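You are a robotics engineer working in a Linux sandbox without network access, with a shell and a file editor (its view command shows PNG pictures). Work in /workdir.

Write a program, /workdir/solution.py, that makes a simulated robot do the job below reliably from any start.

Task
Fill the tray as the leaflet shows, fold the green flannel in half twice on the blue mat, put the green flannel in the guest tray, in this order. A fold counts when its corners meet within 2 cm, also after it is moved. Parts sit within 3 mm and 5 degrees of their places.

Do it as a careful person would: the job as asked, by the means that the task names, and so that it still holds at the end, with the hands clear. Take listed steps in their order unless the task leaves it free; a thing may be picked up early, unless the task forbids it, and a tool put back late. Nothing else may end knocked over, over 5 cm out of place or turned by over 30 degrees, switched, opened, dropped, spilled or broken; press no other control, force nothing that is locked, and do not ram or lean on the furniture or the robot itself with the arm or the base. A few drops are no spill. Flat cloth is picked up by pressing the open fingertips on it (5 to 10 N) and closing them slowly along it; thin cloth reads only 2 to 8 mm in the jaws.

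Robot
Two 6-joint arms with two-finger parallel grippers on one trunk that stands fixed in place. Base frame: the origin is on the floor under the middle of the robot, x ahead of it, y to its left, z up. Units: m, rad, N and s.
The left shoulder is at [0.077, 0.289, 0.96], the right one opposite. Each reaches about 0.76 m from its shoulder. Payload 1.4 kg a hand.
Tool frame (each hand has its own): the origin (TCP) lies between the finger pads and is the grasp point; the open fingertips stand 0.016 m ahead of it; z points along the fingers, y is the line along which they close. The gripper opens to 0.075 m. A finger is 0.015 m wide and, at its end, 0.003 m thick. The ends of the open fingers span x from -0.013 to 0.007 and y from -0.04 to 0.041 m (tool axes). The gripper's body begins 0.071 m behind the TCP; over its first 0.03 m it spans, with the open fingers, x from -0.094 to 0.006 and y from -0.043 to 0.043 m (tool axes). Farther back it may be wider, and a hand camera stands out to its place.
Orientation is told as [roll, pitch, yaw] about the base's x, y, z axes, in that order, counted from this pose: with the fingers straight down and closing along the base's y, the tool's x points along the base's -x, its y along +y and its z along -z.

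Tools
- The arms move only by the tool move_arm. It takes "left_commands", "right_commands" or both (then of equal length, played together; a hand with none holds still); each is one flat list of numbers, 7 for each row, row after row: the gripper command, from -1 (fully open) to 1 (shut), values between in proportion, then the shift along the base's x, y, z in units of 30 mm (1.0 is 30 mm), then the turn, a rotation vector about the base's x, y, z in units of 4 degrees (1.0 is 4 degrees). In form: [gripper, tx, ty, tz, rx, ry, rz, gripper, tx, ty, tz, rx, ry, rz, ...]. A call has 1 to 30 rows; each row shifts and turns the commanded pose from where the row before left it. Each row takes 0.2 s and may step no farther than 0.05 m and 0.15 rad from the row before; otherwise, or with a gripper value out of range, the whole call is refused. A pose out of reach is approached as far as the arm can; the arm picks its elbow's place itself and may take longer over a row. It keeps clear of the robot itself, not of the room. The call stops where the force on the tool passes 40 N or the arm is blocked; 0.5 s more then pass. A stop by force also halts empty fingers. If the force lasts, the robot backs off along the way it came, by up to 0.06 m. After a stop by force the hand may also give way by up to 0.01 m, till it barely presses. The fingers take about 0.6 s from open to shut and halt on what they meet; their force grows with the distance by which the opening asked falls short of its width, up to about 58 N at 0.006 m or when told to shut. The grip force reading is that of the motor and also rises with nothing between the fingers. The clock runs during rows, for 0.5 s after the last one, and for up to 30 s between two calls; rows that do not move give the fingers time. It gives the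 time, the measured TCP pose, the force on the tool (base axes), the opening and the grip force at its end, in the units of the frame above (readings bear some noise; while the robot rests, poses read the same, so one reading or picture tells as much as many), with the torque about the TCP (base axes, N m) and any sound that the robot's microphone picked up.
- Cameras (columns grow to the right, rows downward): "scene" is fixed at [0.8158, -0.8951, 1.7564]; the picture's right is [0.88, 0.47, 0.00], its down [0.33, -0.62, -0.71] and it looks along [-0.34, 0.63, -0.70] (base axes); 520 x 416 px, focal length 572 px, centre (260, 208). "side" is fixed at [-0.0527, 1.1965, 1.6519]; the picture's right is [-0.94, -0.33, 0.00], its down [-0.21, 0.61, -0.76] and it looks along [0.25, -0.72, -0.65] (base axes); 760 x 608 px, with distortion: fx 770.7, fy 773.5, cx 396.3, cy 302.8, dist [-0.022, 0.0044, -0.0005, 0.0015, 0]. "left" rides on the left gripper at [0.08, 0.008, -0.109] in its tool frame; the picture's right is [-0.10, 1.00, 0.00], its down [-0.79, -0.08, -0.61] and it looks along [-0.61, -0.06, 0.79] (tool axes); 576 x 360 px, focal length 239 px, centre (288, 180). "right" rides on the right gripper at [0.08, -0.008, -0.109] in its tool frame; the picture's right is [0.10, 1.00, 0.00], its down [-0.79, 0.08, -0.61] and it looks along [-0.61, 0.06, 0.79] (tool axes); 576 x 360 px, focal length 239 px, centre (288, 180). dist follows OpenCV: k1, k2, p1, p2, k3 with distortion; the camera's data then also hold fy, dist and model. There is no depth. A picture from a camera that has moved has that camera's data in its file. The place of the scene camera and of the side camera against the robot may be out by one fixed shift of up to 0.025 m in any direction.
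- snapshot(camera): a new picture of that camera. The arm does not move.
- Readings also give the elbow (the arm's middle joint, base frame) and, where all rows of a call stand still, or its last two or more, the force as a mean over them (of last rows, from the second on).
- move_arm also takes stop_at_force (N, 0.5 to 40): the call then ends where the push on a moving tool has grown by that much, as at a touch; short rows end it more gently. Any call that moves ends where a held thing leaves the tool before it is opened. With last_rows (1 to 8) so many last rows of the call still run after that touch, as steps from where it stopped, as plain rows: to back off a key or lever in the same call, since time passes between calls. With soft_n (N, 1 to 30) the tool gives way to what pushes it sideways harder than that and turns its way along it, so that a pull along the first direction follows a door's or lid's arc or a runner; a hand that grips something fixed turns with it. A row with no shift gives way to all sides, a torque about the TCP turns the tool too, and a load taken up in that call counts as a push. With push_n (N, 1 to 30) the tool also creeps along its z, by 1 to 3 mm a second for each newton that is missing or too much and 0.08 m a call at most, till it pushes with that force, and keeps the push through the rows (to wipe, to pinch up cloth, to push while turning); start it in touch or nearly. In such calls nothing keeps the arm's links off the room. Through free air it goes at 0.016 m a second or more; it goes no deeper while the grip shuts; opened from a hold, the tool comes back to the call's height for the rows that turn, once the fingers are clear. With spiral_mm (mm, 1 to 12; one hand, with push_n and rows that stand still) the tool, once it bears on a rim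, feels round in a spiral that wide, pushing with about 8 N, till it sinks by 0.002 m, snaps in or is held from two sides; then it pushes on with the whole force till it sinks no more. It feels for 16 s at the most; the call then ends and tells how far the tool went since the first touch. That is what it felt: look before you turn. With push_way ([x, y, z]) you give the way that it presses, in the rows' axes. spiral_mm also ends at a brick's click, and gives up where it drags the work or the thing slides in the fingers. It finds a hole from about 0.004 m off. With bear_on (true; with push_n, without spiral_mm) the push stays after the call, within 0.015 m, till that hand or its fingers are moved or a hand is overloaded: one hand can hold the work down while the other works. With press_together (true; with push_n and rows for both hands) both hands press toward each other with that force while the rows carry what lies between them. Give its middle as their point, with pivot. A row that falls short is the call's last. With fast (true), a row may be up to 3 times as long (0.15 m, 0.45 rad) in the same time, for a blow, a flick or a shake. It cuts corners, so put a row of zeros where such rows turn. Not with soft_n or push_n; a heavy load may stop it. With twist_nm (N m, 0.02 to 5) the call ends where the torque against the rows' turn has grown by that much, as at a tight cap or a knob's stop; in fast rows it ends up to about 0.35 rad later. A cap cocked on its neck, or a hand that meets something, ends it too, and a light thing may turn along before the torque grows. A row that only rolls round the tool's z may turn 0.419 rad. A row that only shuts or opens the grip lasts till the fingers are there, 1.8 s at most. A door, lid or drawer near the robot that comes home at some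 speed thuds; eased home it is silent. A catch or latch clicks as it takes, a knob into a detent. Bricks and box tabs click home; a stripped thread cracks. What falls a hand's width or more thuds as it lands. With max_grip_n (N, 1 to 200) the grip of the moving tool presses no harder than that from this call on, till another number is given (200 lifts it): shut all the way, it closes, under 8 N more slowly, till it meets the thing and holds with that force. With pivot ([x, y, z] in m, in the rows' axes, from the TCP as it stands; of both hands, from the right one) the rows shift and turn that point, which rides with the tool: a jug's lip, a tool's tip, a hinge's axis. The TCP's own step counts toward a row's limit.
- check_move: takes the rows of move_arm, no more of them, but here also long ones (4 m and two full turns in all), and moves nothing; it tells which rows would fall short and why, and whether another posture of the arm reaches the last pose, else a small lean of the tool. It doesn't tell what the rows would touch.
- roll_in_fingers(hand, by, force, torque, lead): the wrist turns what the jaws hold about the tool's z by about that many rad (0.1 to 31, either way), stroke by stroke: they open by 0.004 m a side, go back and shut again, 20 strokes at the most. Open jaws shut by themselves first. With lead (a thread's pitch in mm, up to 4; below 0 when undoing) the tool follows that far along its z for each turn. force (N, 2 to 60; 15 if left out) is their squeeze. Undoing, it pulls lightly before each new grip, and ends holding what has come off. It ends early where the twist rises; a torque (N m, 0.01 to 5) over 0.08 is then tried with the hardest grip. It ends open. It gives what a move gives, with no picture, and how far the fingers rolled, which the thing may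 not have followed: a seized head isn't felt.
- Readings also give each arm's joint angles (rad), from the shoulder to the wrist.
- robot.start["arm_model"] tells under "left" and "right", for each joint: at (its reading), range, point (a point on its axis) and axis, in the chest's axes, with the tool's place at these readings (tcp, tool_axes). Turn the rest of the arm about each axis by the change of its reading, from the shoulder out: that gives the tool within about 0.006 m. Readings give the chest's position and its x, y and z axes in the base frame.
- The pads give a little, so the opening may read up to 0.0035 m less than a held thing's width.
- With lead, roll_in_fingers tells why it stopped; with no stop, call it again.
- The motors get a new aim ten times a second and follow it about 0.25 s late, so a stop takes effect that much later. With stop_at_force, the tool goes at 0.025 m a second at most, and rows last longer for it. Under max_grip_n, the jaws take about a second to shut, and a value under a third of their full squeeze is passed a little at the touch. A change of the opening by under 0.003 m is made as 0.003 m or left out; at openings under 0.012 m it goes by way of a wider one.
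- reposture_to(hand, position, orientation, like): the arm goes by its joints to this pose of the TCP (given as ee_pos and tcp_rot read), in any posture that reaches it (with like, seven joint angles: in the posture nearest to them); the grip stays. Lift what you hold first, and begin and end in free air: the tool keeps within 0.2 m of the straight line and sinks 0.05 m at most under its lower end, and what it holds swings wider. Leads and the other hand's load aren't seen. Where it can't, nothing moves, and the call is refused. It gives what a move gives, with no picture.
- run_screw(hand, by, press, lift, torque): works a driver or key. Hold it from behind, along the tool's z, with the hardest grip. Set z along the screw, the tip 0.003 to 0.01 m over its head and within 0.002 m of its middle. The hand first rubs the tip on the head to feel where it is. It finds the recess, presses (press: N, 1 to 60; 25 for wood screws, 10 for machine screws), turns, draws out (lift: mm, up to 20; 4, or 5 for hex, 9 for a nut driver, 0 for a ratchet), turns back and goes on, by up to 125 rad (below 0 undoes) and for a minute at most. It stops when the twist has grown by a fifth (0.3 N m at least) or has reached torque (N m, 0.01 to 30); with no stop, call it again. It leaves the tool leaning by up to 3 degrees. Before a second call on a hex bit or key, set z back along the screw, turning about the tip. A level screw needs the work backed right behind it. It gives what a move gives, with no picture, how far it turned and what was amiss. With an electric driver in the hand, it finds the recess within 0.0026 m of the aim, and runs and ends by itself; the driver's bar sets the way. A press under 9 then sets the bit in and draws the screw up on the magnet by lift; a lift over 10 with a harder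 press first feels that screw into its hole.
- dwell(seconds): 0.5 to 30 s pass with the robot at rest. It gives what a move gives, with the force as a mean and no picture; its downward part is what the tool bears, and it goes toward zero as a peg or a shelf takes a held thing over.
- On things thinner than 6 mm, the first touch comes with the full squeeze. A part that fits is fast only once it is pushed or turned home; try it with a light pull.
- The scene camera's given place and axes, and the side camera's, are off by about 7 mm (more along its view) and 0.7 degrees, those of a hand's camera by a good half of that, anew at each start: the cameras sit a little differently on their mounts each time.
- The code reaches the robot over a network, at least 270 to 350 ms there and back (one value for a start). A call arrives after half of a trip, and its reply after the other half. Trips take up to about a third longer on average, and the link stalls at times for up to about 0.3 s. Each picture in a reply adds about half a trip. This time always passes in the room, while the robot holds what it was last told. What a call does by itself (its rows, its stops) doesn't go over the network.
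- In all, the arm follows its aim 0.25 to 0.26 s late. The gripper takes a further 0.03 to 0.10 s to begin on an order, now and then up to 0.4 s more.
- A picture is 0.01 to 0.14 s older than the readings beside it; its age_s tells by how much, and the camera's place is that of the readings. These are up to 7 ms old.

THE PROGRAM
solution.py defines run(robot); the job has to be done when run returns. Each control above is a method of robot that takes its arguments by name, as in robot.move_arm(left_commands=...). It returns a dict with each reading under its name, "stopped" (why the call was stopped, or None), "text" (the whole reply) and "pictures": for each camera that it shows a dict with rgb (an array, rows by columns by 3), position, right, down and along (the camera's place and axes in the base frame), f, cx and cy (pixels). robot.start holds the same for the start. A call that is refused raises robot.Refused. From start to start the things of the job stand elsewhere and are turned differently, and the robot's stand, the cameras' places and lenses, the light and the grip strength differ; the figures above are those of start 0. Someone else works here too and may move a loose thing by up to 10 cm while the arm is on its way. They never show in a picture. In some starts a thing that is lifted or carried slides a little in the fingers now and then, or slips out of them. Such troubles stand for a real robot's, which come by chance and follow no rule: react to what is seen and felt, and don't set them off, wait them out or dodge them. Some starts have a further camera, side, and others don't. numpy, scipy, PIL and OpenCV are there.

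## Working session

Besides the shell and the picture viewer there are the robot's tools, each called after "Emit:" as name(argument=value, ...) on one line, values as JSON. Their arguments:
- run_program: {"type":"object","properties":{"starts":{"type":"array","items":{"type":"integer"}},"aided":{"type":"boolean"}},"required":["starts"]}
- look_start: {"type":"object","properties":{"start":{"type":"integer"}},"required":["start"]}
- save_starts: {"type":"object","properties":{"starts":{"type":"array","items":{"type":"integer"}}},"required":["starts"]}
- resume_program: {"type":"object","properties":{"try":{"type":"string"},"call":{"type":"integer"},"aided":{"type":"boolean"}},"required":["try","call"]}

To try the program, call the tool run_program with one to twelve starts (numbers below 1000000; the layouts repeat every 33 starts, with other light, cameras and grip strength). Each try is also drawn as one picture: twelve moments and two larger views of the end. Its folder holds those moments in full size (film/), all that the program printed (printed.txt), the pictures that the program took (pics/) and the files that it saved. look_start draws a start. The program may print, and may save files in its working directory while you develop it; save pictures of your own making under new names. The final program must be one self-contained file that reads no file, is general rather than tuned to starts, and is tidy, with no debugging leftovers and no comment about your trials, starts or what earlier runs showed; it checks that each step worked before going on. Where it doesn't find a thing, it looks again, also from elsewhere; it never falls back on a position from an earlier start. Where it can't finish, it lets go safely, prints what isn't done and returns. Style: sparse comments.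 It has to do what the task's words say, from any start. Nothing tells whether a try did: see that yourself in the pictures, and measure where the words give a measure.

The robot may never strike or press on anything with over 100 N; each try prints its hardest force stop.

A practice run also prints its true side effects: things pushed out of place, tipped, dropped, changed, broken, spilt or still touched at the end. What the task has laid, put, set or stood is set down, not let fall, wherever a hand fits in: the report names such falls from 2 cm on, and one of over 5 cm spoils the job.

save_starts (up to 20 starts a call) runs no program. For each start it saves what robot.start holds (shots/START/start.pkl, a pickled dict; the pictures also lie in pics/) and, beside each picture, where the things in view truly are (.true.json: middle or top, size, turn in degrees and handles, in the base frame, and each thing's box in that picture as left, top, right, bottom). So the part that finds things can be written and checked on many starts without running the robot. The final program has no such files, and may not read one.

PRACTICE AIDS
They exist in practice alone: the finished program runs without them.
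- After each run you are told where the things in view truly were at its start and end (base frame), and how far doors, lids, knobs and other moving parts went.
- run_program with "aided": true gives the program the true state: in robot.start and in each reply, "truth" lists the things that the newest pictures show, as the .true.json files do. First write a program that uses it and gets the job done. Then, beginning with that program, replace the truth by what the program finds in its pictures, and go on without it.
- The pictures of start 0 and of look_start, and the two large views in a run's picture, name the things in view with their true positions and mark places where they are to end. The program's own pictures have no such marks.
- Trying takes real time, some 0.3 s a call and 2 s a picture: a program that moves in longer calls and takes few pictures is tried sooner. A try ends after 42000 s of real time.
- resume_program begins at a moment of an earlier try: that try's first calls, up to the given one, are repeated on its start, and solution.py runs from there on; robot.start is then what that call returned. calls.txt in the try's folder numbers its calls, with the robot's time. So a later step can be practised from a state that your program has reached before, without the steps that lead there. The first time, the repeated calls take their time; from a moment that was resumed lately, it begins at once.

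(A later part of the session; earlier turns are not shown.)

```bash
cd /workdir && cat src/rig.py
```

```text
# ---------------------------------------------------------------- room to move

def box_distance(points, pose, half):
    d = np.abs((points - pose[0]) @ pose[1]) - half
    return norm(np.maximum(d, 0)) + np.minimum(d.max(-1), 0)


@functools.lru_cache(None)
def hand_balls(hand, opening):
    """The hand as balls (x, y, z, radius) in the tool's frame."""
    balls = []
    for z in (0.016, 0.012, 0.007, 0.0, -0.008, -0.016, -0.025, -0.033, -0.04, -0.048, -0.06, -0.07):
        far, thick = (np.interp(-z, -FINGER[:, 0], FINGER[:, k]) for k in (1, 2))
        for x in np.linspace(far, FINGER_NEAR, 2 + int(-far / 0.009)):
            balls += [(x, side * (opening / 2 + y), z, 0.0) for side in (-1, 1) for y in (0, thick)]
    balls += [(x, y, z, 0.008) for x in np.linspace(-0.087, -0.002, 6) for y in np.linspace(-0.04, 0.04, 6) for z in (-0.066, -0.082)]
    balls += [(-0.044, 0, z, 0.035) for z in (-0.11, -0.14, -0.17)]
    balls += [(x, 0.006 * SIDE[hand], -0.117, 0.01) for x in (0.0, 0.015, 0.03, 0.045, 0.06)]
    return np.array(balls + [(0.085, 0.008 * SIDE[hand], -0.117, 0.024)])


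def link_balls(hand, q):
    shoulder, elbow, wrist, centre = chain(hand, q)[1][1:5]
    balls = [np.r_[a + (b - a) * s, 0.04] for a, b in ((shoulder, elbow), (elbow, wrist)) for s in (0.4, 0.6, 0.8, 1.0)]
    return np.array(balls + [np.r_[wrist, 0.05], np.r_[centre, 0.05]])


BULKY_HAND = np.array([[-0.044, 0, -0.12, 0.04], [-0.044, 0, -0.07, 0.068], [-0.02, 0.025, -0.03, 0.035], [-0.02, -0.025, -0.03, 0.035],
                       [0, 0, 0, 0.025], [0.085, 0, -0.117, 0.034], [0.035, 0, -0.117, 0.025]])


def moved_balls(pose, balls):
    return np.c_[carry(pose, balls[:, :3]), balls[:, 3]]


PLATE = (np.array([0.0375, 0.0, 0.87]), np.eye(3)), np.array([0.1175, 0.42, 0.027])


def robot_distance(points):
    d = box_distance(points, *PLATE) - 0.008
    for hand in SIDE:
        d = np.minimum(d, norm(points - arm_base(hand) + [0, 0, 0.02]) - 0.07)
    return d


def tray_distance(points, tray):
    local = (points - at(tray, TABLE)) @ rz(tray[2])
    xy, z = local[..., :2], local[..., 2]
    d = box_distance(local, (np.zeros(3), np.eye(3)), np.r_[TRAY_HALF, TRAY_HIGH])
    return np.maximum(d, np.minimum(BAY_HALF - np.abs(xy - BAY).max(-1), z - BAY_FLOOR))


def leaflet_distance(points, tray):
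    x, y, z = np.moveaxis((points - at(tray, TABLE)) @ rz(tray[2]), -1, 0)
    return np.maximum(np.maximum(0.83 * (0.24 - x) + 0.56 * z, y - 0.23), z - 0.27)


def laundry_distance(points, mat):
    x, y, z = np.moveaxis((points - at(mat, TABLE)) @ rz(mat[2]), -1, 0)
    return np.maximum(z - 0.06, np.minimum(0.28 - y, np.maximum(0.2 - x, -y)))


# ---------------------------------------------------------------- the robot

PARKED = {hand: (np.array([0.24, 0.56 * SIDE[hand], 0.99]), tool_rot(0.9 * SIDE[hand], 0.2)) for hand in SIDE}


def spline(waypoints, lengths, pace):
    """Rows along a chain of legs, gentle at both ends; a leg is a function of its share."""
    ends = np.cumsum(lengths)
    total = max(ends[-1], 1e-6)
    count = max(2, int(np.ceil(total / pace + min(2.0, total / pace * 2))))
    speed = np.minimum(np.minimum(np.arange(count) + 0.5, np.arange(count)[::-1] + 0.3) / 2, 1)
    out = []
    for s in np.cumsum(speed) / speed.sum() * total:
        k = min(np.searchsorted(ends, s), len(ends) - 1)
        out.append(waypoints[k](1 - (ends[k] - s) / max(lengths[k], 1e-9)))
    return out


def stride(a, b):
    d = gap(a, b)
    return max(norm(d[:3]), 0.3 * norm(d[3:]))


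class Arm:
    STICK = np.array([0.003, 0.008, 0.007, 0.005, 0.005, 0.004])

    def __init__(self, hand, reading):
        self.hand = hand
        self.flaws = FLAW_MEAN
        self.sense = np.zeros(6)
        self.q = None
        self.hear(reading)
        self.aim, self.unsure = self.read, True
        self.load = np.zeros((0, 4))
        self.grip = 1 - 2 * min(self.opening / JAW, 1)
        self.given_mount = compose(invert(self.read), View(reading['pictures'][hand]).given)
        self.mount, self.mounts_read = self.given_mount, 1

    def hear(self, reading):
        get = lambda name: np.array(reading[f'{self.hand}_{name}'], float)
        q = np.delete(get('joint angles'), 2)
        if self.q is not None:
            self.sense = np.clip(self.sense + (q - self.q) / 0.003 * (np.abs(q - self.q) > 0.0025), -1, 1)
        self.q = q
        self.read = get('ee_pos'), Rot.from_euler('xyz', get('tcp_rot')).as_matrix() @ DOWN
        self.opening, self.force = float(get('opening')), get('contact_force')

    @property
    def pose(self):
        return flawed(self.hand, self.flaws, self.read, self.q, self.sense)[0]

    def pose_at(self, q):
        return flawed(self.hand, self.flaws, fk(self.hand, q), q, np.zeros(6))[0]

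    def joints_for(self, pose):
        return joints_for(self.hand, self.flaws, pose)

    def reaches(self, pose, margin=0.03):
        return slack(self.joints_for(pose)) > margin

    def command_for(self, pose):
        q = self.joints_for(pose)
        if slack(q) < -0.02:
            raise Trouble(f'the {self.hand} arm does not reach there')
        return fk(self.hand, q)

    def aimed_joints(self):
        q = ik(self.hand, self.aim)
        return self.q if q is None else q

    def aimed(self):
        return self.pose_at(self.aimed_joints())

    def give(self, pose):
        """How far the fingertips yield upward per newton."""
        tool, points, axes = chain(self.hand, self.joints_for(pose))
        return (cross(axes, tip_of(tool) - points)[:, 2] ** 2 / JOINT_STIFFNESS).sum()

    def leaning(self, pose, toward=None, most=1.8, margin=0.04, least=0.0):
        """The pose, leant outward about its fingertips as far as it takes to reach it; None if that does not help."""
        way = rz(facing(self.hand, pose[0]) if toward is None else toward)
        for lean in np.arange(least, most, 0.025):
            leant = tip_pose(tip_of(pose), way @ ry(-lean) @ way.T @ pose[1])
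            if self.reaches(leant, margin):
                return leant
        return None


class Rig:
    def __init__(self, robot):
        self.robot = robot
        self.arms = {hand: Arm(hand, robot.start) for hand in SIDE}
        self.cameras = [name for name in ('scene', 'side') if name in robot.start['pictures']]
        self.world = None
        self.things = []
        self.casts = {}
        self.stopped = None

    def call(self, control, **arguments):
        reply = getattr(self.robot, control)(**arguments)
        for arm in self.arms.values():
            arm.hear(reply)
        self.stopped = reply['stopped']
        return reply

    def send(self, commands, grips=None, rest=0, **options):
        """Play commanded poses, hand by hand; true if the call was not stopped."""
        count = max(len(poses) for poses in commands.values()) + rest
        rows = {}
        for hand, poses in commands.items():
            arm = self.arms[hand]
            poses = [arm.aim] + list(poses)
            poses += poses[-1:] * (count + 1 - len(poses))
            grip = np.broadcast_to((grips or {}).get(hand, arm.grip), count)
            rows[hand] = np.c_[grip, [gap(b, a) for a, b in zip(poses, poses[1:])]]
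            arm.aim, arm.grip = poses[-1], float(grip[-1])
        parts = np.max([np.maximum(norm(r[:, 1:4]) / 0.049, norm(r[:, 4:]) / 0.147) for r in rows.values()], 0).astype(int) + 1
        count = parts.sum()
        for hand, r in rows.items():
            rows[hand] = np.repeat(np.c_[r[:, 0], r[:, 1:] / parts[:, None] / np.repeat([0.03, np.radians(4)], 3)], parts, 0)
        for k in range(0, count, 30):
            reply = self.call('move_arm', **{f'{hand}_commands': r[k:k + 30].ravel().tolist() for hand, r in rows.items()}, **options)
            lost = self.stopped or 'out of reach' in reply['text']
            if lost or 'push_n' in options:
                for hand in rows:
                    self.arms[hand].aim, self.arms[hand].unsure = self.arms[hand].read, not self.stopped
            if lost:
                return False
        return True

    def follow(self, paths, pace=0.04, grips=None, rest=0, **options):
        """Move the hands together along straight legs through true poses."""
        chains = {hand: [self.arms[hand].aimed()] + list(poses) for hand, poses in paths.items()}
        legs = range(max(map(len, chains.values())) - 1)
        lengths = [max(stride(c[k], c[k + 1]) for c in chains.values()) for k in legs]
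        rows = spline([lambda s, k=k: {hand: between(c[k], c[k + 1], s) for hand, c in chains.items()} for k in legs], lengths, pace)
        return self.send({hand: [self.arms[hand].command_for(row[hand]) for row in rows] for hand in paths}, grips, rest, **options)

    def line(self, arm, *poses, pace=0.03, opening=None, **options):
        grips = None if opening is None else {arm.hand: 1 - 2 * opening / JAW}
        return self.follow({arm.hand: poses}, pace, grips, **options)

    def swing(self, arm, joints, pace=0.04, opening=None, **options):
        """Move through joint postures."""
        if arm.unsure:
            self.anchor(arm)
        qs = [arm.aimed_joints()] + list(joints)
        dense = [a + (b - a) * s for a, b in zip(qs, qs[1:]) for s in np.linspace(0, 1, 8, endpoint=False)] + qs[-1:]
        poses = [fk(arm.hand, q) for q in dense]
        legs = [lambda s, a=a, b=b: fk(arm.hand, a + (b - a) * s) for a, b in zip(dense, dense[1:])]
        rows = spline(legs, [stride(a, b) for a, b in zip(poses, poses[1:])], pace)
        return self.send({arm.hand: rows}, None if opening is None else {arm.hand: 1 - 2 * opening / JAW}, **options)

    def anchor(self, arm):
        """Make the commanded pose a known one."""
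        p, R = arm.aim = arm.read
        arm.unsure = False
        try:
            self.call('reposture_to', hand=arm.hand, position=p.tolist(), orientation=Rot.from_matrix(R @ DOWN).as_euler('xyz').tolist())
        except self.robot.Refused:
            pass

    def clearance(self, arm, qs, opening=None, table=True, ignore=(), load=True):
        """The least room that arm, hand and load have in these postures."""
        shape = hand_balls(arm.hand, round(max(arm.opening, 0) if opening is None else opening, 3))
        shape = np.vstack([shape, arm.load]) if load else shape
        hand = np.vstack([moved_balls(arm.pose_at(q), shape) for q in qs])
        balls = np.vstack([hand] + [link_balls(arm.hand, q) for q in qs])
        points, tray = balls[:, :3], self.world.tray
        rooms = [tray_distance(points, tray), leaflet_distance(points, tray), laundry_distance(points, self.world.mat)]
        rooms += [thing.distance(points) for thing in self.things if thing not in ignore]
        other = next(a for a in self.arms.values() if a is not arm)
        rooms += [norm(points - b[:3]) - b[3] - 0.02 for b in np.vstack([moved_balls(other.pose, BULKY_HAND), link_balls(other.hand, other.q)])]
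        if table:
            rooms.append(points[:, 2] - TABLE)
        return min((np.min(rooms, 0) - balls[:, 3]).min(), (robot_distance(hand[:, :3]) - hand[:, 3]).min())

    def way(self, arm, start, goal, opening=None):
        """Postures that lead from one to the other with room to spare, or None."""
        wanted = min(0.025, self.clearance(arm, [start], opening), self.clearance(arm, [goal], opening)) - 0.003

        def raised(q, z, inward):
            p, R = arm.pose_at(q)
            p = at(p[:2] + inward * unit(arm_base(arm.hand)[:2] - p[:2]), max(p[2], TABLE + z))
            pose = arm.leaning((p, R), most=1.0)
            return pose and arm.joints_for(pose)

        routes = [[]]
        for inward, z in itertools.product((0, 0.06, -0.06), (0.1, 0.14, 0.18, 0.24, 0.3)):
            a, b = raised(start, z, inward), raised(goal, z, inward)
            routes += [[a], [b], [a, b]]
        for route in routes:
            if any(q is None for q in route):
                continue
            qs = [start] + route + [goal]
            steps = [max(2, int(stride(fk(arm.hand, a), fk(arm.hand, b)) / 0.015)) for a, b in zip(qs, qs[1:])]
            dense = [a + (b - a) * s for a, b, n in zip(qs, qs[1:], steps) for s in np.arange(1, n + 1) / n]
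            if all(self.clearance(arm, dense[k::3], opening) > wanted for k in range(min(3, len(dense)))):
                return qs[1:]
        return None

    def travel(self, arm, pose, opening=None, pace=0.042, **options):
        goal = arm.joints_for(pose)
        if slack(goal) < 0:
            raise Trouble(f'the {arm.hand} arm does not reach there')
        widest = max(arm.opening, opening or 0)
        route = self.way(arm, arm.aimed_joints(), goal, widest)
        if route is None:
            raise Trouble(f'no free way for the {arm.hand} arm')
        return self.swing(arm, route, pace, opening, **options)

    def park(self, arm):
        return self.travel(arm, PARKED[arm.hand])

    def jaws(self, arm, opening, rows=1, **options):
        grips = np.linspace(arm.grip, 1 - 2 * opening / JAW, rows + 1)[1:]
        return self.send({arm.hand: [arm.aim] * rows}, {arm.hand: grips}, **options)

    def settle(self, arm, pose, within=0.0007, tries=6, weights=(1, 1, 1)):
        """Work the joints against their friction till the tool rests at this pose."""
        for _ in range(tries):
            miss = gap(pose, arm.pose)
            if norm(miss[:3] * weights) < within and norm(miss[3:]) < 0.015:
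                return True
            now, aimed = ik(arm.hand, arm.read), ik(arm.hand, arm.aim)
            wanted = ik(arm.hand, nudged(arm.read, miss))
            if now is None or aimed is None or wanted is None:
                return False
            error = wanted - now
            way = np.clip(error / np.array([0.001, 0.0015, 0.002, 0.003, 0.004, 0.008]), -1, 1)
            way *= np.abs(way) > 0.6
            held = aimed - now
            lead = np.where(way > 0, np.maximum(held, 0.8 * Arm.STICK), np.where(way < 0, np.minimum(held, -0.8 * Arm.STICK), held))
            goal = fk(arm.hand, now + lead + 0.9 * error * (way != 0))
            if not self.send({arm.hand: [between(arm.aim, goal, 0.6), goal]}):
                return False
        return norm(gap(pose, arm.pose)[:3] * weights) < within

    def picture(self, camera):
        view = View(self.robot.snapshot(camera=camera)['pictures'][camera])
        view.camera = camera
        if camera in self.arms:
            arm = self.arms[camera]
            arm.mounts_read += 1
            arm.given_mount = between(arm.given_mount, compose(invert(arm.read), view.given), 1 / arm.mounts_read)
            view.hand, view.opening = camera, arm.opening
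            view.state = compose(view.given, invert(arm.given_mount)), arm.q, arm.sense
        return view

    def place_view(self, view):
        arm = self.arms[view.hand]
        view.mount = arm.mount
        view.mask_gripper(arm.mount, view.opening)
        view.tray_met = self.world.sight(view)
        view.tool = compose(view.pose, invert(arm.mount))
        self.balance(view)
        for arm in self.arms.values():
            arm.flaws = self.world.flaws(arm.hand)
        return view

    def balance(self, view):
        """Take out the camera's colour cast, as judged by the mat."""
        logs = np.log(cv2.GaussianBlur(view.colour, (0, 0), 0.8))
        hues = logs[..., 1:2] - logs[..., ::2]
        spots = np.array(list(itertools.product(np.linspace(-0.95, 0.95, 40), repeat=2))) * MAT_HALF
        spots = carry(flat_pose(self.world.mat), np.c_[spots, np.zeros(len(spots))])
        uv = view.project(spots[view.local(spots)[:, 2] > 0.05])
        found = sample(hues, np.vstack([uv[view.sees(uv)], [0, 0]]))[:-1]
        found = found[found[:, 0] - found[:, 1] > 0.2]
        casts = self.casts.setdefault(view.camera, [])
        if len(found) > 150:
            casts.append(np.median(found, 0) - MAT_HUES)
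        view.hues = hues - (np.median(casts, 0) if casts else np.zeros(2)).astype(np.float32)

    def look(self, arm):
        return self.place_view(self.picture(arm.hand))

    def inspect(self, arm, target, distance, leans=(0.0, 1.2), swerves=(0, 0.5, -0.5), spin=0.0, opening=JAW):
        """Look at a place from as steeply above as the arm can."""
        for lean, swerve in itertools.product(np.arange(*leans, 0.1), swerves):
            pose = watching(arm.hand, target, distance, lean, spin, swerve)
            q = arm.joints_for(pose)
            if slack(q) > 0.05 and self.clearance(arm, [q], opening) > 0.02:
                self.travel(arm, pose, opening)
                return self.look(arm)
        raise Trouble(f'the {arm.hand} hand finds no place to look from')


def facing(hand, point):
    return bearing(point[:2] - arm_base(hand)[:2])


def watching(hand, target, distance, lean, spin=0.0, swerve=0.0, off_axis=0.33):
    """The tool pose whose camera sees the target from that far, in the clear part of its picture."""
    R = tool_rot(facing(hand, target) + swerve, lean, spin)
    return target - R @ (np.array([0.08, 0, -0.109]) + distance * np.array([-np.sin(off_axis), 0, np.cos(off_axis)])), R
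```

```bash
cd /workdir && cat src/outline.py src/cloth.py
```

```text
# ---------------------------------------------------------------- seeing the flannel

SHEET = 0.31


def greenness(view):
    gr, gb = view.hues[..., 0], view.hues[..., 1]
    return np.minimum(np.minimum(gr, gb - 0.04), gr + 0.8 * gb - 0.17)


def greyness(view):
    grey = (norm(view.hues - np.float32([-0.04, 0.06])) < 0.11) | ((view.light < 0.2 * np.median(view.light)) & (greenness(view) < 0))
    return cv2.dilate(cv2.morphologyEx(grey.astype(np.uint8), cv2.MORPH_OPEN, np.ones((5, 5))), np.ones((3, 3)))


def cloth_map(views, points):
    """For points in the room: whether the views all show flannel there, and whether none of them sees the place."""
    score = np.full(points.shape[:-1], np.inf, np.float32)
    for view in views:
        uv = view.project(points)
        seen = view.sees(uv) & (view.local(points)[..., 2] > 0.03) & (sample(greyness(view), uv) == 0)
        score = np.where(seen, np.minimum(score, sample(greenness(view), uv)), score)
    hidden = np.isinf(score)
    return cv2.morphologyEx(((score > 0) & ~hidden).astype(np.uint8), cv2.MORPH_OPEN, np.ones((3, 3))), hidden


def main_patch(mask, cell=None):
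    """The biggest patch of a mask, or the fair-sized one that comes nearest to a cell."""
    count, labels, stats, _ = cv2.connectedComponentsWithStats(mask)
    areas = np.r_[0, stats[1:, cv2.CC_STAT_AREA]]
    cells = np.argwhere(areas[labels] > 150)
    if cell is None or not len(cells):
        return (labels == max(areas.argmax(), 1)).astype(np.uint8)
    return (labels == labels[tuple(cells[norm(cells - cell).argmin()])]).astype(np.uint8)


def fit_line(points):
    centre = points.mean(0)
    _, spread, axes = np.linalg.svd(points - centre, full_matrices=False)
    return centre, axes[0] * np.sign(axes[0] @ (points[-1] - points[0])), spread[1] / np.sqrt(len(points))


def cross2(a, b):
    return a[..., 0] * b[..., 1] - a[..., 1] * b[..., 0]


def left_of(way):
    return np.array([-way[1], way[0]])


def towards(angle):
    return np.array([np.cos(angle), np.sin(angle)])


class Corner:
    """A bend of the outline, with lines fitted to its two legs."""

    def __init__(self, outline, k):
        count = len(outline.points)
        legs = [fit_line(outline.points[(k + way * np.arange(5, 24)) % count]) for way in (1, -1)]
        (a, self.first, bent_a), (b, self.second, bent_b) = legs
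        self.angle = np.arctan2(cross2(self.first, self.second), self.first @ self.second) % (2 * np.pi)
        self.inward = unit(self.first + self.second)
        self.end = outline.points[k]
        meeting = a + self.first * cross2(b - a, self.second) / max(cross2(self.first, self.second), 0.1)
        self.blunt = norm(outline.points - meeting).min()
        self.bent = max(bent_a, bent_b)
        self.seen = not outline.hidden[(k + np.arange(-15, 16)) % count].any()
        self.square = self.seen and abs(self.angle - np.pi / 2) < 0.3 and self.blunt < 0.0095 and self.bent < 0.002
        self.tip = meeting + 0.004 * self.inward if self.square else self.end


class Outline:
    """The flannel's outline from above, counterclockwise."""

    STEP = 0.002

    def __init__(self, world, views, height=0.005, near=None):
        self.origin = world.mat[:2] - MAT_HALF - [0.1, 0.28]
        xs, ys = (o + self.STEP * np.arange(n) for o, n in zip(self.origin, (320, 470)))
        cloth, self.unseen = cloth_map(views, np.stack(np.broadcast_arrays(xs[:, None], ys[None], TABLE + height), -1))
        patch = main_patch(cloth, None if near is None else (near - self.origin) / self.STEP)
        self.mask = ndimage.binary_fill_holes(patch).astype(np.uint8)
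        self.area = self.mask.sum() * self.STEP ** 2
        self.found = self.area > 0.002
        if not self.found:
            return
        cells = max(cv2.findContours(self.mask, cv2.RETR_EXTERNAL, cv2.CHAIN_APPROX_NONE)[0], key=len)[:, 0, ::-1]
        if cross2(cells, np.roll(cells, -1, 0)).sum() < 0:
            cells = cells[::-1]
        ring = ndimage.gaussian_filter1d(self.origin + self.STEP * cells, 1.0, axis=0, mode='wrap')
        lengths = np.r_[0, np.cumsum(norm(np.roll(ring, -1, 0) - ring))]
        marks = np.arange(0, lengths[-1], self.STEP)
        points = np.column_stack([np.interp(marks, lengths[:-1], ring[:, k], period=lengths[-1]) for k in (0, 1)])
        self.normals = unit(np.roll(points, 4, 0) - np.roll(points, -4, 0))[:, ::-1] * [-1, 1]
        self.points = points + 0.5 * self.STEP * self.normals
        self.hidden = self.lookup(ndimage.binary_dilation(self.unseen, iterations=2), self.points)
        self.inside = self.origin + self.STEP * np.argwhere(self.mask)
        self.centre = self.inside.mean(0)

    def lookup(self, grid, points):
        i, j = np.clip(np.round((points - self.origin) / self.STEP).astype(int), 0, np.array(grid.shape) - 1).T
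        return grid[i, j]

    def corners(self):
        back, on = self.points - np.roll(self.points, 9, 0), np.roll(self.points, -9, 0) - self.points
        bend = np.arctan2(cross2(back, on), (back * on).sum(1))
        return [Corner(self, k) for k in np.flatnonzero((bend > 0.7) & (bend == ndimage.maximum_filter1d(bend, 21, mode='wrap')))]

    def tail(self, way):
        """The point that lies farthest that way, and the direction from it into the cloth."""
        reach = self.points @ way
        end = self.points[reach > reach.max() - 0.003]
        end = end[norm(end - self.points[reach.argmax()]) < 0.02].mean(0)
        return end, unit(self.inside[norm(self.inside - end) < 0.045].mean(0) - end)

    def corner_near(self, spot, inward, within):
        """The square corner that opens that way, near a spot; or None."""
        corners = self.corners() if self.found else []
        fitting = [c for c in corners if c.square and c.inward @ unit(inward) > 0.85 and norm(c.tip - spot) < within]
        return min(fitting, key=lambda c: norm(c.tip - spot), default=None)

    def near_edge(self):
        """The right and left end of a whole edge that lies flat toward the robot, or None."""
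        for right, left in itertools.permutations([c for c in self.corners() if c.square], 2):
            along = unit(left.tip - right.tip)
            ahead = -left_of(along)
            straight = ((self.points - right.tip) @ ahead).min() > -0.018
            square = min(right.inward @ unit(ahead + along), left.inward @ unit(ahead - along)) > 0.95
            if abs(norm(left.tip - right.tip) - SHEET) < 0.018 and along[1] > 0.8 and straight and square and self.area > 0.58 * SHEET ** 2:
                return right.tip, left.tip
        return None

    def quad(self):
        """Where lines along its four sides meet: near right, far right, far left, near left."""
        yaw = wrap(np.radians(cv2.minAreaRect(self.points.astype(np.float32))[2]), np.pi / 2)
        lines = []
        for k in range(4):
            out = towards(yaw + (k - 1) * np.pi / 2)
            depth, along = self.points @ out, self.points @ left_of(out)
            middle = np.abs(along - (along.max() + along.min()) / 2) < np.ptp(along) / 2 - 0.02
            lines.append(fit_line(self.points[middle & (depth > self.centre @ out)])[:2])
        return np.array([a + u * cross2(b - a, v) / cross2(u, v) for (a, u), (b, v) in zip(lines[-1:] + lines, lines)])


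# ---------------------------------------------------------------- handling the flannel

ACROSS = np.pi / 2
AHEAD, LEFT = np.array([1.0, 0.0]), np.array([0.0, 1.0])
LEAST_LEAN = {'left': 0.0, 'right': 0.35}


class Flannel:
    def __init__(self, rig):
        self.rig = rig
        self.left, self.right = rig.arms['left'], rig.arms['right']
        self.mat_corner = rig.world.mat[:2] - MAT_HALF
        self.station = self.choose_station()
        self.lookout = self.hold(self.right, at(self.station - [0.01, 0.02], TABLE + 0.1), ACROSS)

    def choose_station(self):
        """Where the near right corner is to lie: well on the mat, yet within the right arm's reach."""
        for share in np.linspace(1, 0, 11):
            roomy = np.maximum(self.mat_corner + [0.06, 0.052], [0.295, 0.15])
            tight = np.maximum(self.mat_corner + [0.02, 0.012], [0.295, 0.1])
            spot = tight + share * (roomy - tight)
            if self.pinch_pose(self.right, spot + 0.03, ACROSS, most=0.62):
                break
        return spot

    def pinch_pose(self, arm, xy, heading, top=0.005, most=0.77):
        pose = arm.leaning(tip_pose(at(xy, TABLE + top), tool_rot(heading, 0)), heading, most, 0.06, LEAST_LEAN[arm.hand])
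        if pose and arm.reaches(shifted(pose, 0.03 * UP), 0.02) and self.rig.clearance(arm, [arm.joints_for(pose)], 0.06, table=False) > 0.004:
            return pose
        return None

    def pinch_along(self, arm, xy, way, top=0.005, stray=0.9):
        """A pose that closes as nearly along that way as the arm can, or None."""
        for off in sorted(np.linspace(-stray, stray, 13), key=abs):
            for heading in sorted(wrap(bearing(way) + off + np.array([ACROSS, -ACROSS])), key=lambda h: abs(wrap(h - 1.0))):
                pose = self.pinch_pose(arm, xy, heading, top)
                if pose:
                    return pose
        return None

    def hold(self, arm, tip, heading, toward=None):
        for back in np.arange(0, 1, 0.05) * np.sign(heading - facing(arm.hand, tip)):
            pose = arm.leaning(tip_pose(tip, tool_rot(heading - back, 0)), toward, least=LEAST_LEAN[arm.hand])
            if pose:
                return pose
        raise Trouble(f'the {arm.hand} arm cannot hold the flannel there')

    @staticmethod
    def holds(arm):
        return arm.grip > 0.99 and 0.0007 < arm.opening < 0.035

    def check_hold(self, *arms):
        if not all(map(self.holds, arms)):
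            raise Trouble('the flannel is not in the fingers')

    def hover(self, arm, pose, width):
        if pose is None:
            raise Trouble(f'the {arm.hand} hand cannot pinch the flannel where it lies')
        self.rig.travel(arm, arm.leaning(shifted(pose, 0.07 * UP)), opening=width)

    def pinch(self, poses, force=7.0):
        """From hovering, press the open fingertips on the cloth and close them slowly."""
        rig = self.rig
        if None in poses.values():
            raise Trouble('a hand cannot pinch the flannel where it lies')
        rig.follow({arm.hand: [shifted(pose, 0.03 * UP), shifted(pose, 0.014 * UP)] for arm, pose in poses.items()}, 0.02)
        presses = {arm: 0.7 * at(pose[0] - arm.pose[0], 0) - (0.003 + force * arm.give(pose)) * UP for arm, pose in poses.items()}
        rig.follow({arm.hand: [shifted(pose, presses[arm])] for arm, pose in poses.items()}, 0.01, rest=1)
        if not self.jaws(poses, 0, 10):
            self.jaws(poses, 0, 1)
        rig.follow({arm.hand: [shifted(pose, 0.012 * UP)] for arm, pose in poses.items()}, 0.02)
        self.check_hold(*poses)

    def jaws(self, arms, width, rows, shift=np.zeros(3)):
        return self.rig.send({arm.hand: [shifted(arm.aim, shift * (k + 1) / rows) for k in range(rows)] for arm in arms},
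                             {arm.hand: np.linspace(arm.grip, 1 - 2 * width / JAW, rows + 1)[1:] for arm in arms})

    def move(self, tips, headings=None, pace=0.03, toward=None, **options):
        """Take the fingertips through these points, leaning as little as they may; headings are those at the end."""
        chains = {arm: np.array([tip_of(arm.aimed())] + list(points)) for arm, points in tips.items()}
        counts = np.maximum(1, np.ceil(np.max([norm(np.diff(c, axis=0)) for c in chains.values()], 0) / 0.03)).astype(int)
        paths = {}
        for arm, points in chains.items():
            R = arm.aimed()[1]
            upright = turn(cross(R[:, 2], -UP) * np.arccos(min(-R[2, 2], 1)) / max(norm(R[:2, 2]), 1e-9)) @ R
            first = bearing(-upright[:, 0])
            steps = [a + (b - a) * (k + 1) / n for a, b, n in zip(points, points[1:], counts) for k in range(n)]
            turns = np.linspace(first, (headings or {}).get(arm, first), len(steps) + 1)[1:]
            off = turn_vec(R @ self.hold(arm, points[0], first, toward)[1].T)
            paths[arm.hand] = []
            for k, (tip, heading) in enumerate(zip(steps, turns)):
                pose = self.hold(arm, tip, heading, toward)
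                eased = tip_pose(tip, turn(off * max(0, 1 - (k + 1) / 4)) @ pose[1])
                paths[arm.hand].append(eased if arm.reaches(eased, 0.01) else pose)
        return self.rig.follow(paths, pace, **options)

    def carry(self, tips, *arguments, **options):
        arrived = self.move(tips, *arguments, **options)
        self.check_hold(*tips)
        if not arrived:
            raise Trouble('the hands were stopped with the flannel')

    def let_go(self, *arms, width=0.05, shift=np.zeros(3)):
        self.jaws(arms, width, 4, shift)
        self.move({arm: [tip_of(arm.aimed()) + 0.07 * UP] for arm in arms}, pace=0.025)

    def survey(self, height=0.005, rows=None):
        views = []
        for y in (self.mat_corner[1] + 0.06, self.station[1] + 0.21) if rows is None else rows:
            tip = [max(self.mat_corner[0] + 0.08, 0.3), y, TABLE + 0.26]
            self.rig.travel(self.left, self.hold(self.left, tip, ACROSS), opening=JAW)
            views.append(self.rig.look(self.left))
        outline = Outline(self.rig.world, views, height)
        if not outline.found:
            raise Trouble('the flannel is not to be seen')
        return outline

    def both(self, path, span, headings=None, origin=None, **options):
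        """Carry both hands side by side; the path gives how far ahead of the station and how high."""
        x, y = self.station + [0, 0.02] if origin is None else origin
        self.carry({arm: [[x + ahead, y + aside, TABLE + z] for ahead, z in path]
                    for arm, aside in ((self.right, 0), (self.left, span))}, headings, **options)

    # ---- spreading

    def pick_edge(self, outline, attempt):
        """Pinch the heap's rim a hand's width from one of its lobes."""
        reach = norm(outline.points - outline.centre)
        lobes = np.flatnonzero(reach == ndimage.maximum_filter1d(reach, 61, mode='wrap'))
        spots = [(k + way * 38) % len(reach) for k in lobes[np.argsort(-reach[lobes])] for way in (1, -1)]
        for k in np.roll(spots, -attempt):
            pose = self.pinch_along(self.left, outline.points[k] - 0.016 * outline.normals[k], outline.normals[k], 0.008, 0.5)
            if pose:
                self.hover(self.left, pose, 0.055)
                return self.pinch({self.left: pose})
        raise Trouble('the flannel lies out of reach')

    def hanging_length(self):
        """How far the flannel hangs below the left fingertips, as the right hand's camera sees it."""
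        arm, tip = self.right, tip_of(self.left.pose)
        way = unit(tip[:2] - arm_base('right')[:2] + [0.25, 0])
        self.rig.travel(arm, tip_pose(at(tip[:2] - 0.27 * way, TABLE + 0.27), tool_rot(bearing(way), 0.95)), opening=JAW)
        view = self.rig.look(arm)
        self.rig.park(arm)
        side = left_of(unit(tip[:2] - view.pose[0][:2]))
        drops, offsets = np.arange(0, 0.5, 0.003), np.arange(-0.13, 0.13, 0.003)
        cloth = cloth_map([view], tip - drops[:, None, None] * UP + offsets[:, None] * at(side, 0))[0]
        rows = np.flatnonzero(main_patch(cloth).sum(1))
        if len(rows) < 20 or drops[rows[0]] > 0.2:
            raise Trouble('the flannel does not hang from the hand')
        return drops[rows[-1]]

    def take_tail(self, length):
        """Trail the lowest corner onto the mat by the station and pinch it there with the right hand."""
        way, arm = towards(0.6), self.right
        start = self.station + [0.0, -0.035]
        raised = length - 0.15
        path = [(0, length + 0.02), (0.075, length - 0.02), (0.19 + 0.5 * raised, 0.85 * raised)]
        for _ in range(3):
            self.carry({self.left: [at(start + along * way, TABLE + z) for along, z in path]}, pace=0.025)
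            self.rig.travel(arm, self.lookout, opening=JAW)
            outline = Outline(self.rig.world, [self.rig.look(arm)], near=self.station)
            if not outline.found:
                break
            tip, inward = outline.tail(-way)
            pose = self.pinch_along(arm, tip + 0.022 * inward, inward)
            note('tail', self, tip - self.station, inward, bool(pose))
            if pose:
                self.hover(arm, pose, 0.058)
                return self.pinch({arm: pose})
            self.rig.park(arm)
            self.carry({self.left: [at(start + 0.15 * way, TABLE + length + 0.02)]})
            start = start + np.clip(self.station - tip, -0.05, 0.05)
            start = np.maximum(start, [0.25, self.mat_corner[1] - 0.07])
        raise Trouble('the lowest corner did not come within reach')

    def trail(self, span, heading=ACROSS):
        """Let the cloth hang from both hands, then draw it onto the mat so that its lowest part stays behind."""
        self.both([(0.08, 0.33)], span, {self.left: ACROSS, self.right: heading}, rest=2)
        self.both([(-0.015, 0.288), (0.045, 0.263), (0.195, 0.115)], span, pace=0.025)

    def put_down(self, span):
        for ahead in np.arange(0.2, 0.1, -0.02):
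            pose = self.hold(self.right, at(self.station + [ahead, 0.02], TABLE + 0.022), ACROSS)
            if self.rig.clearance(self.right, [self.right.joints_for(pose)], 0.05, table=False) > 0.012:
                break
        self.both([(ahead, 0.022)], span, {self.right: ACROSS})
        self.let_go(self.left, self.right)
        self.rig.park(self.right)

    def spread(self, outline, attempt):
        """Get two neighbouring corners into the hands and lay the flannel out by them."""
        left = self.left
        self.pick_edge(outline, attempt)
        self.carry({left: [tip_of(left.aimed()) + 0.1 * UP, at(self.station + [0.04, 0.06], TABLE + 0.47)]}, {left: 0.3}, rest=2)
        length = self.hanging_length()
        note('length', self, length)
        if length < 0.27:
            raise Trouble('no corner hangs clear')
        self.take_tail(length)
        note('tail taken', self)
        self.trail(length - 0.06)
        self.carry({left: [at(tip_of(left.aimed())[:2] + [0.05, -0.02], TABLE + 0.015)]})
        self.let_go(left)
        tip, inward = self.survey(rows=[self.station[1] + 0.1]).tail(-AHEAD)
        note('apex', self, tip - self.station, inward)
        pose = self.pinch_along(left, tip + 0.022 * inward, inward)
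        self.hover(left, pose, 0.058)
        self.pinch({left: pose})
        note('apex taken', self)
        self.trail(0.245, 0.4)
        self.put_down(0.245)

    def recover(self):
        """Lay down whatever is held, on the mat, and clear the hands."""
        for arm in (self.right, self.left):
            if self.holds(arm):
                spot = self.station + ([0.05, 0.01] if arm is self.right else [0.14, 0.24])
                tip = tip_of(arm.aimed())
                self.move({arm: [at(tip, max(tip[2], TABLE + 0.12)), at(spot, max(tip[2] - 0.1, TABLE + 0.12)), at(spot, TABLE + 0.02)]})
            if arm.grip > -0.3 or tip_of(arm.pose)[2] < TABLE + 0.06:
                self.let_go(arm)
            if arm is self.right:
                self.rig.park(arm)

    # ---- folding

    def take_near_corners(self, ends):
        """Pinch both near corners, closing across the near edge; gives the span between the hands."""
        along = unit(ends[1] - ends[0])
        ahead = -left_of(along)
        insets = {self.right: 0.018 * ahead + 0.012 * along, self.left: 0.018 * ahead - 0.014 * along}
        poses = {}
        for (arm, inset), end in zip(insets.items(), ends):
            self.hover(arm, self.pinch_pose(arm, end + inset, bearing(along)), 0.055)
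        for (arm, inset), end in zip(insets.items(), ends):
            corner = Outline(self.rig.world, [self.rig.look(arm)], near=end).corner_near(end, inset, 0.015)
            if corner is None:
                raise Trouble('a corner is not where it was')
            note('corner', self, arm.hand, corner.tip, corner.tip - end)
            poses[arm] = self.pinch_pose(arm, corner.tip + inset, bearing(along))
        self.pinch(poses)
        return norm(tip_of(poses[self.left]) - tip_of(poses[self.right])) - 0.005

    def laid_corners(self, spots, within):
        """Each hand's camera finds the corner that lies below its own."""
        corners = [Outline(self.rig.world, [self.rig.look(arm)], near=spot).corner_near(spot, AHEAD + side * LEFT, within)
                   for arm, spot, side in zip((self.right, self.left), spots, (1, -1))]
        note('laid', self, [c and c.tip for c in corners])
        if None in corners or abs(norm(corners[0].tip - corners[1].tip) - SHEET) > 0.015:
            return None
        return np.array([c.tip for c in corners])

    def fold_once(self, ends):
        """Lift the near edge, lay the far half down first, and bring the held corners back onto the others."""
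        span = self.take_near_corners(ends)
        note('near taken', self)
        origin = np.array([max(self.mat_corner[0] + 0.045, 0.27), self.station[1] + 0.025])
        headings = {self.left: ACROSS, self.right: ACROSS}
        self.both([(0.08, 0.12)], span, headings, origin)
        for _ in range(3):
            self.both([(0.08, 0.31), (-0.03, 0.31)], span, headings, origin, rest=4)
            self.both([(-0.03, 0.287), (0.03, 0.264), (0.18, 0.119)], span, headings, origin, pace=0.025)
            below = self.laid_corners(origin + [[0, -0.012], [0, span + 0.014]], 0.07)
            if below is not None:
                break
        else:
            raise Trouble('the lower half does not lie flat')
        along = unit(below[1] - below[0])
        ahead = -left_of(along)
        insets = TUNE['x'] * ahead + np.outer([0.012 + TUNE['yr'], -0.014 + TUNE['yl']], along)
        arms = self.right, self.left
        self.carry({arm: [at(spot + 0.058 * ahead, TABLE + 0.085)] for arm, spot in zip(arms, below + insets)}, pace=0.02)
        again = self.laid_corners(below, 0.03)
        below = below if again is None else again
        self.carry({arm: [at(spot + 0.015 * ahead, TABLE + 0.042), at(spot, TABLE + 0.025)] for arm, spot in zip(arms, below + insets)},
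                   {arm: bearing(along) for arm in arms}, pace=0.015)
        note('down', self, [tip_of(arm.pose) - at(spot, TABLE) for arm, spot in zip(arms, below + insets)])
        self.let_go(*arms, shift=at(-0.022 * ahead, 0))
        self.rig.park(self.right)

    def fold_again(self, quad):
        """Turn the strip's left end over onto its right end."""
        left, rig = self.left, self.rig
        ahead = unit(quad[1] - quad[0] + quad[2] - quad[3])
        along = unit(quad[0] - quad[3])
        spot = quad[3] + 0.07 * unit(quad[2] - quad[3]) + 0.02 * along
        pose = self.pinch_pose(left, spot, bearing(left_of(along)))
        self.hover(left, pose, 0.06)
        self.pinch({left: pose})
        note('end taken', self)

        def held(point, z, roll):
            R = turn(roll * cross(UP, at(along, 0))) @ tool_rot(bearing(left_of(along)), 0)
            pose = left.leaning(tip_pose(at(point, TABLE + z), R), bearing(ahead))
            if pose is None:
                raise Trouble('the left arm does not reach round the fold')
            return pose

        rig.line(left, *[held(spot + y * along, z, roll) for y, z, roll in ((0.002, 0.02, 0), (0.03, 0.065, 0.2), (0.08, 0.1, 0.5))], pace=0.02)
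        self.check_hold(left)
        view = rig.inspect(self.right, at(quad[0] + 0.03 * ahead, TABLE), 0.25)
        rig.park(self.right)
        corner = self.follow_corner(view, quad[0], -along, ahead)
        note('still corner', self, corner, corner - quad[0])
        end = corner + (0.07 + TUNE['x2']) * left_of(along) - TUNE['y2'] * along
        path = ((-0.107, 0.115, 0.8), (-0.052, 0.095, 1.0), (-0.012, 0.06, 1.05), (0, 0.036, 1.05))
        rig.line(left, *[held(end + y * along, z, roll) for y, z, roll in path], pace=0.018)
        self.check_hold(left)
        note('down2', self, tip_of(left.pose) - at(end, TABLE))
        self.jaws([left], 0.035, 4)
        rig.line(left, held(end + 0.028 * along, 0.036, 0.95), held(end + 0.062 * along, 0.045, 0.85), pace=0.01)
        rig.line(left, held(end + 0.07 * along, 0.11, 0.4), pace=0.02)

    def follow_corner(self, view, corner, along, ahead):
        """Where the two edges that met near this corner meet now."""
        points = Outline(self.rig.world, [view], 0.008, near=corner).points - corner
        u, v = points @ along, points @ ahead
        ends, sides = u[(u < 0.04) & (v > 0.015) & (v < 0.06)], v[(v < 0.03) & (u > 0.03) & (u < 0.08)]
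        if min(len(ends), len(sides)) < 10:
            raise Trouble('the strip has shifted')
        return corner + np.median(ends) * along + np.median(sides) * ahead

    def stow(self, quad):
        """Lift the folded flannel by its spine and lay it in the tray's bay."""
        left = self.left
        ahead = unit(quad[2] - quad[3])
        outward = left_of(ahead)
        spot = (quad[2] + quad[3]) / 2 - 0.025 * outward
        pose = self.pinch_pose(left, spot, bearing(ahead), 0.015)
        self.hover(left, pose, JAW)
        self.pinch({left: pose}, 8.0)
        note('spine taken', self)
        self.carry({left: [at(spot, TABLE + 0.045), at(spot - 0.06 * outward, TABLE + 0.12), at(spot - 0.08 * outward, TABLE + 0.18)]}, pace=0.02)
        tray = self.rig.world.tray
        path = ((-0.085, 0.18), (-0.085, 0.14), (-0.04, 0.122), (0.02, 0.07), (0.05, 0.03))
        points = carry(flat_pose(tray), [(BAY[0], y, z) for y, z in path])
        self.carry({left: points[:1]}, {left: tray[2]}, pace=0.025, toward=tray[2] - ACROSS, rest=2)
        note('over bay', self)
        self.carry({left: points[1:]}, pace=0.015, toward=tray[2] - ACROSS)
        self.let_go(left, width=0.06)
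```

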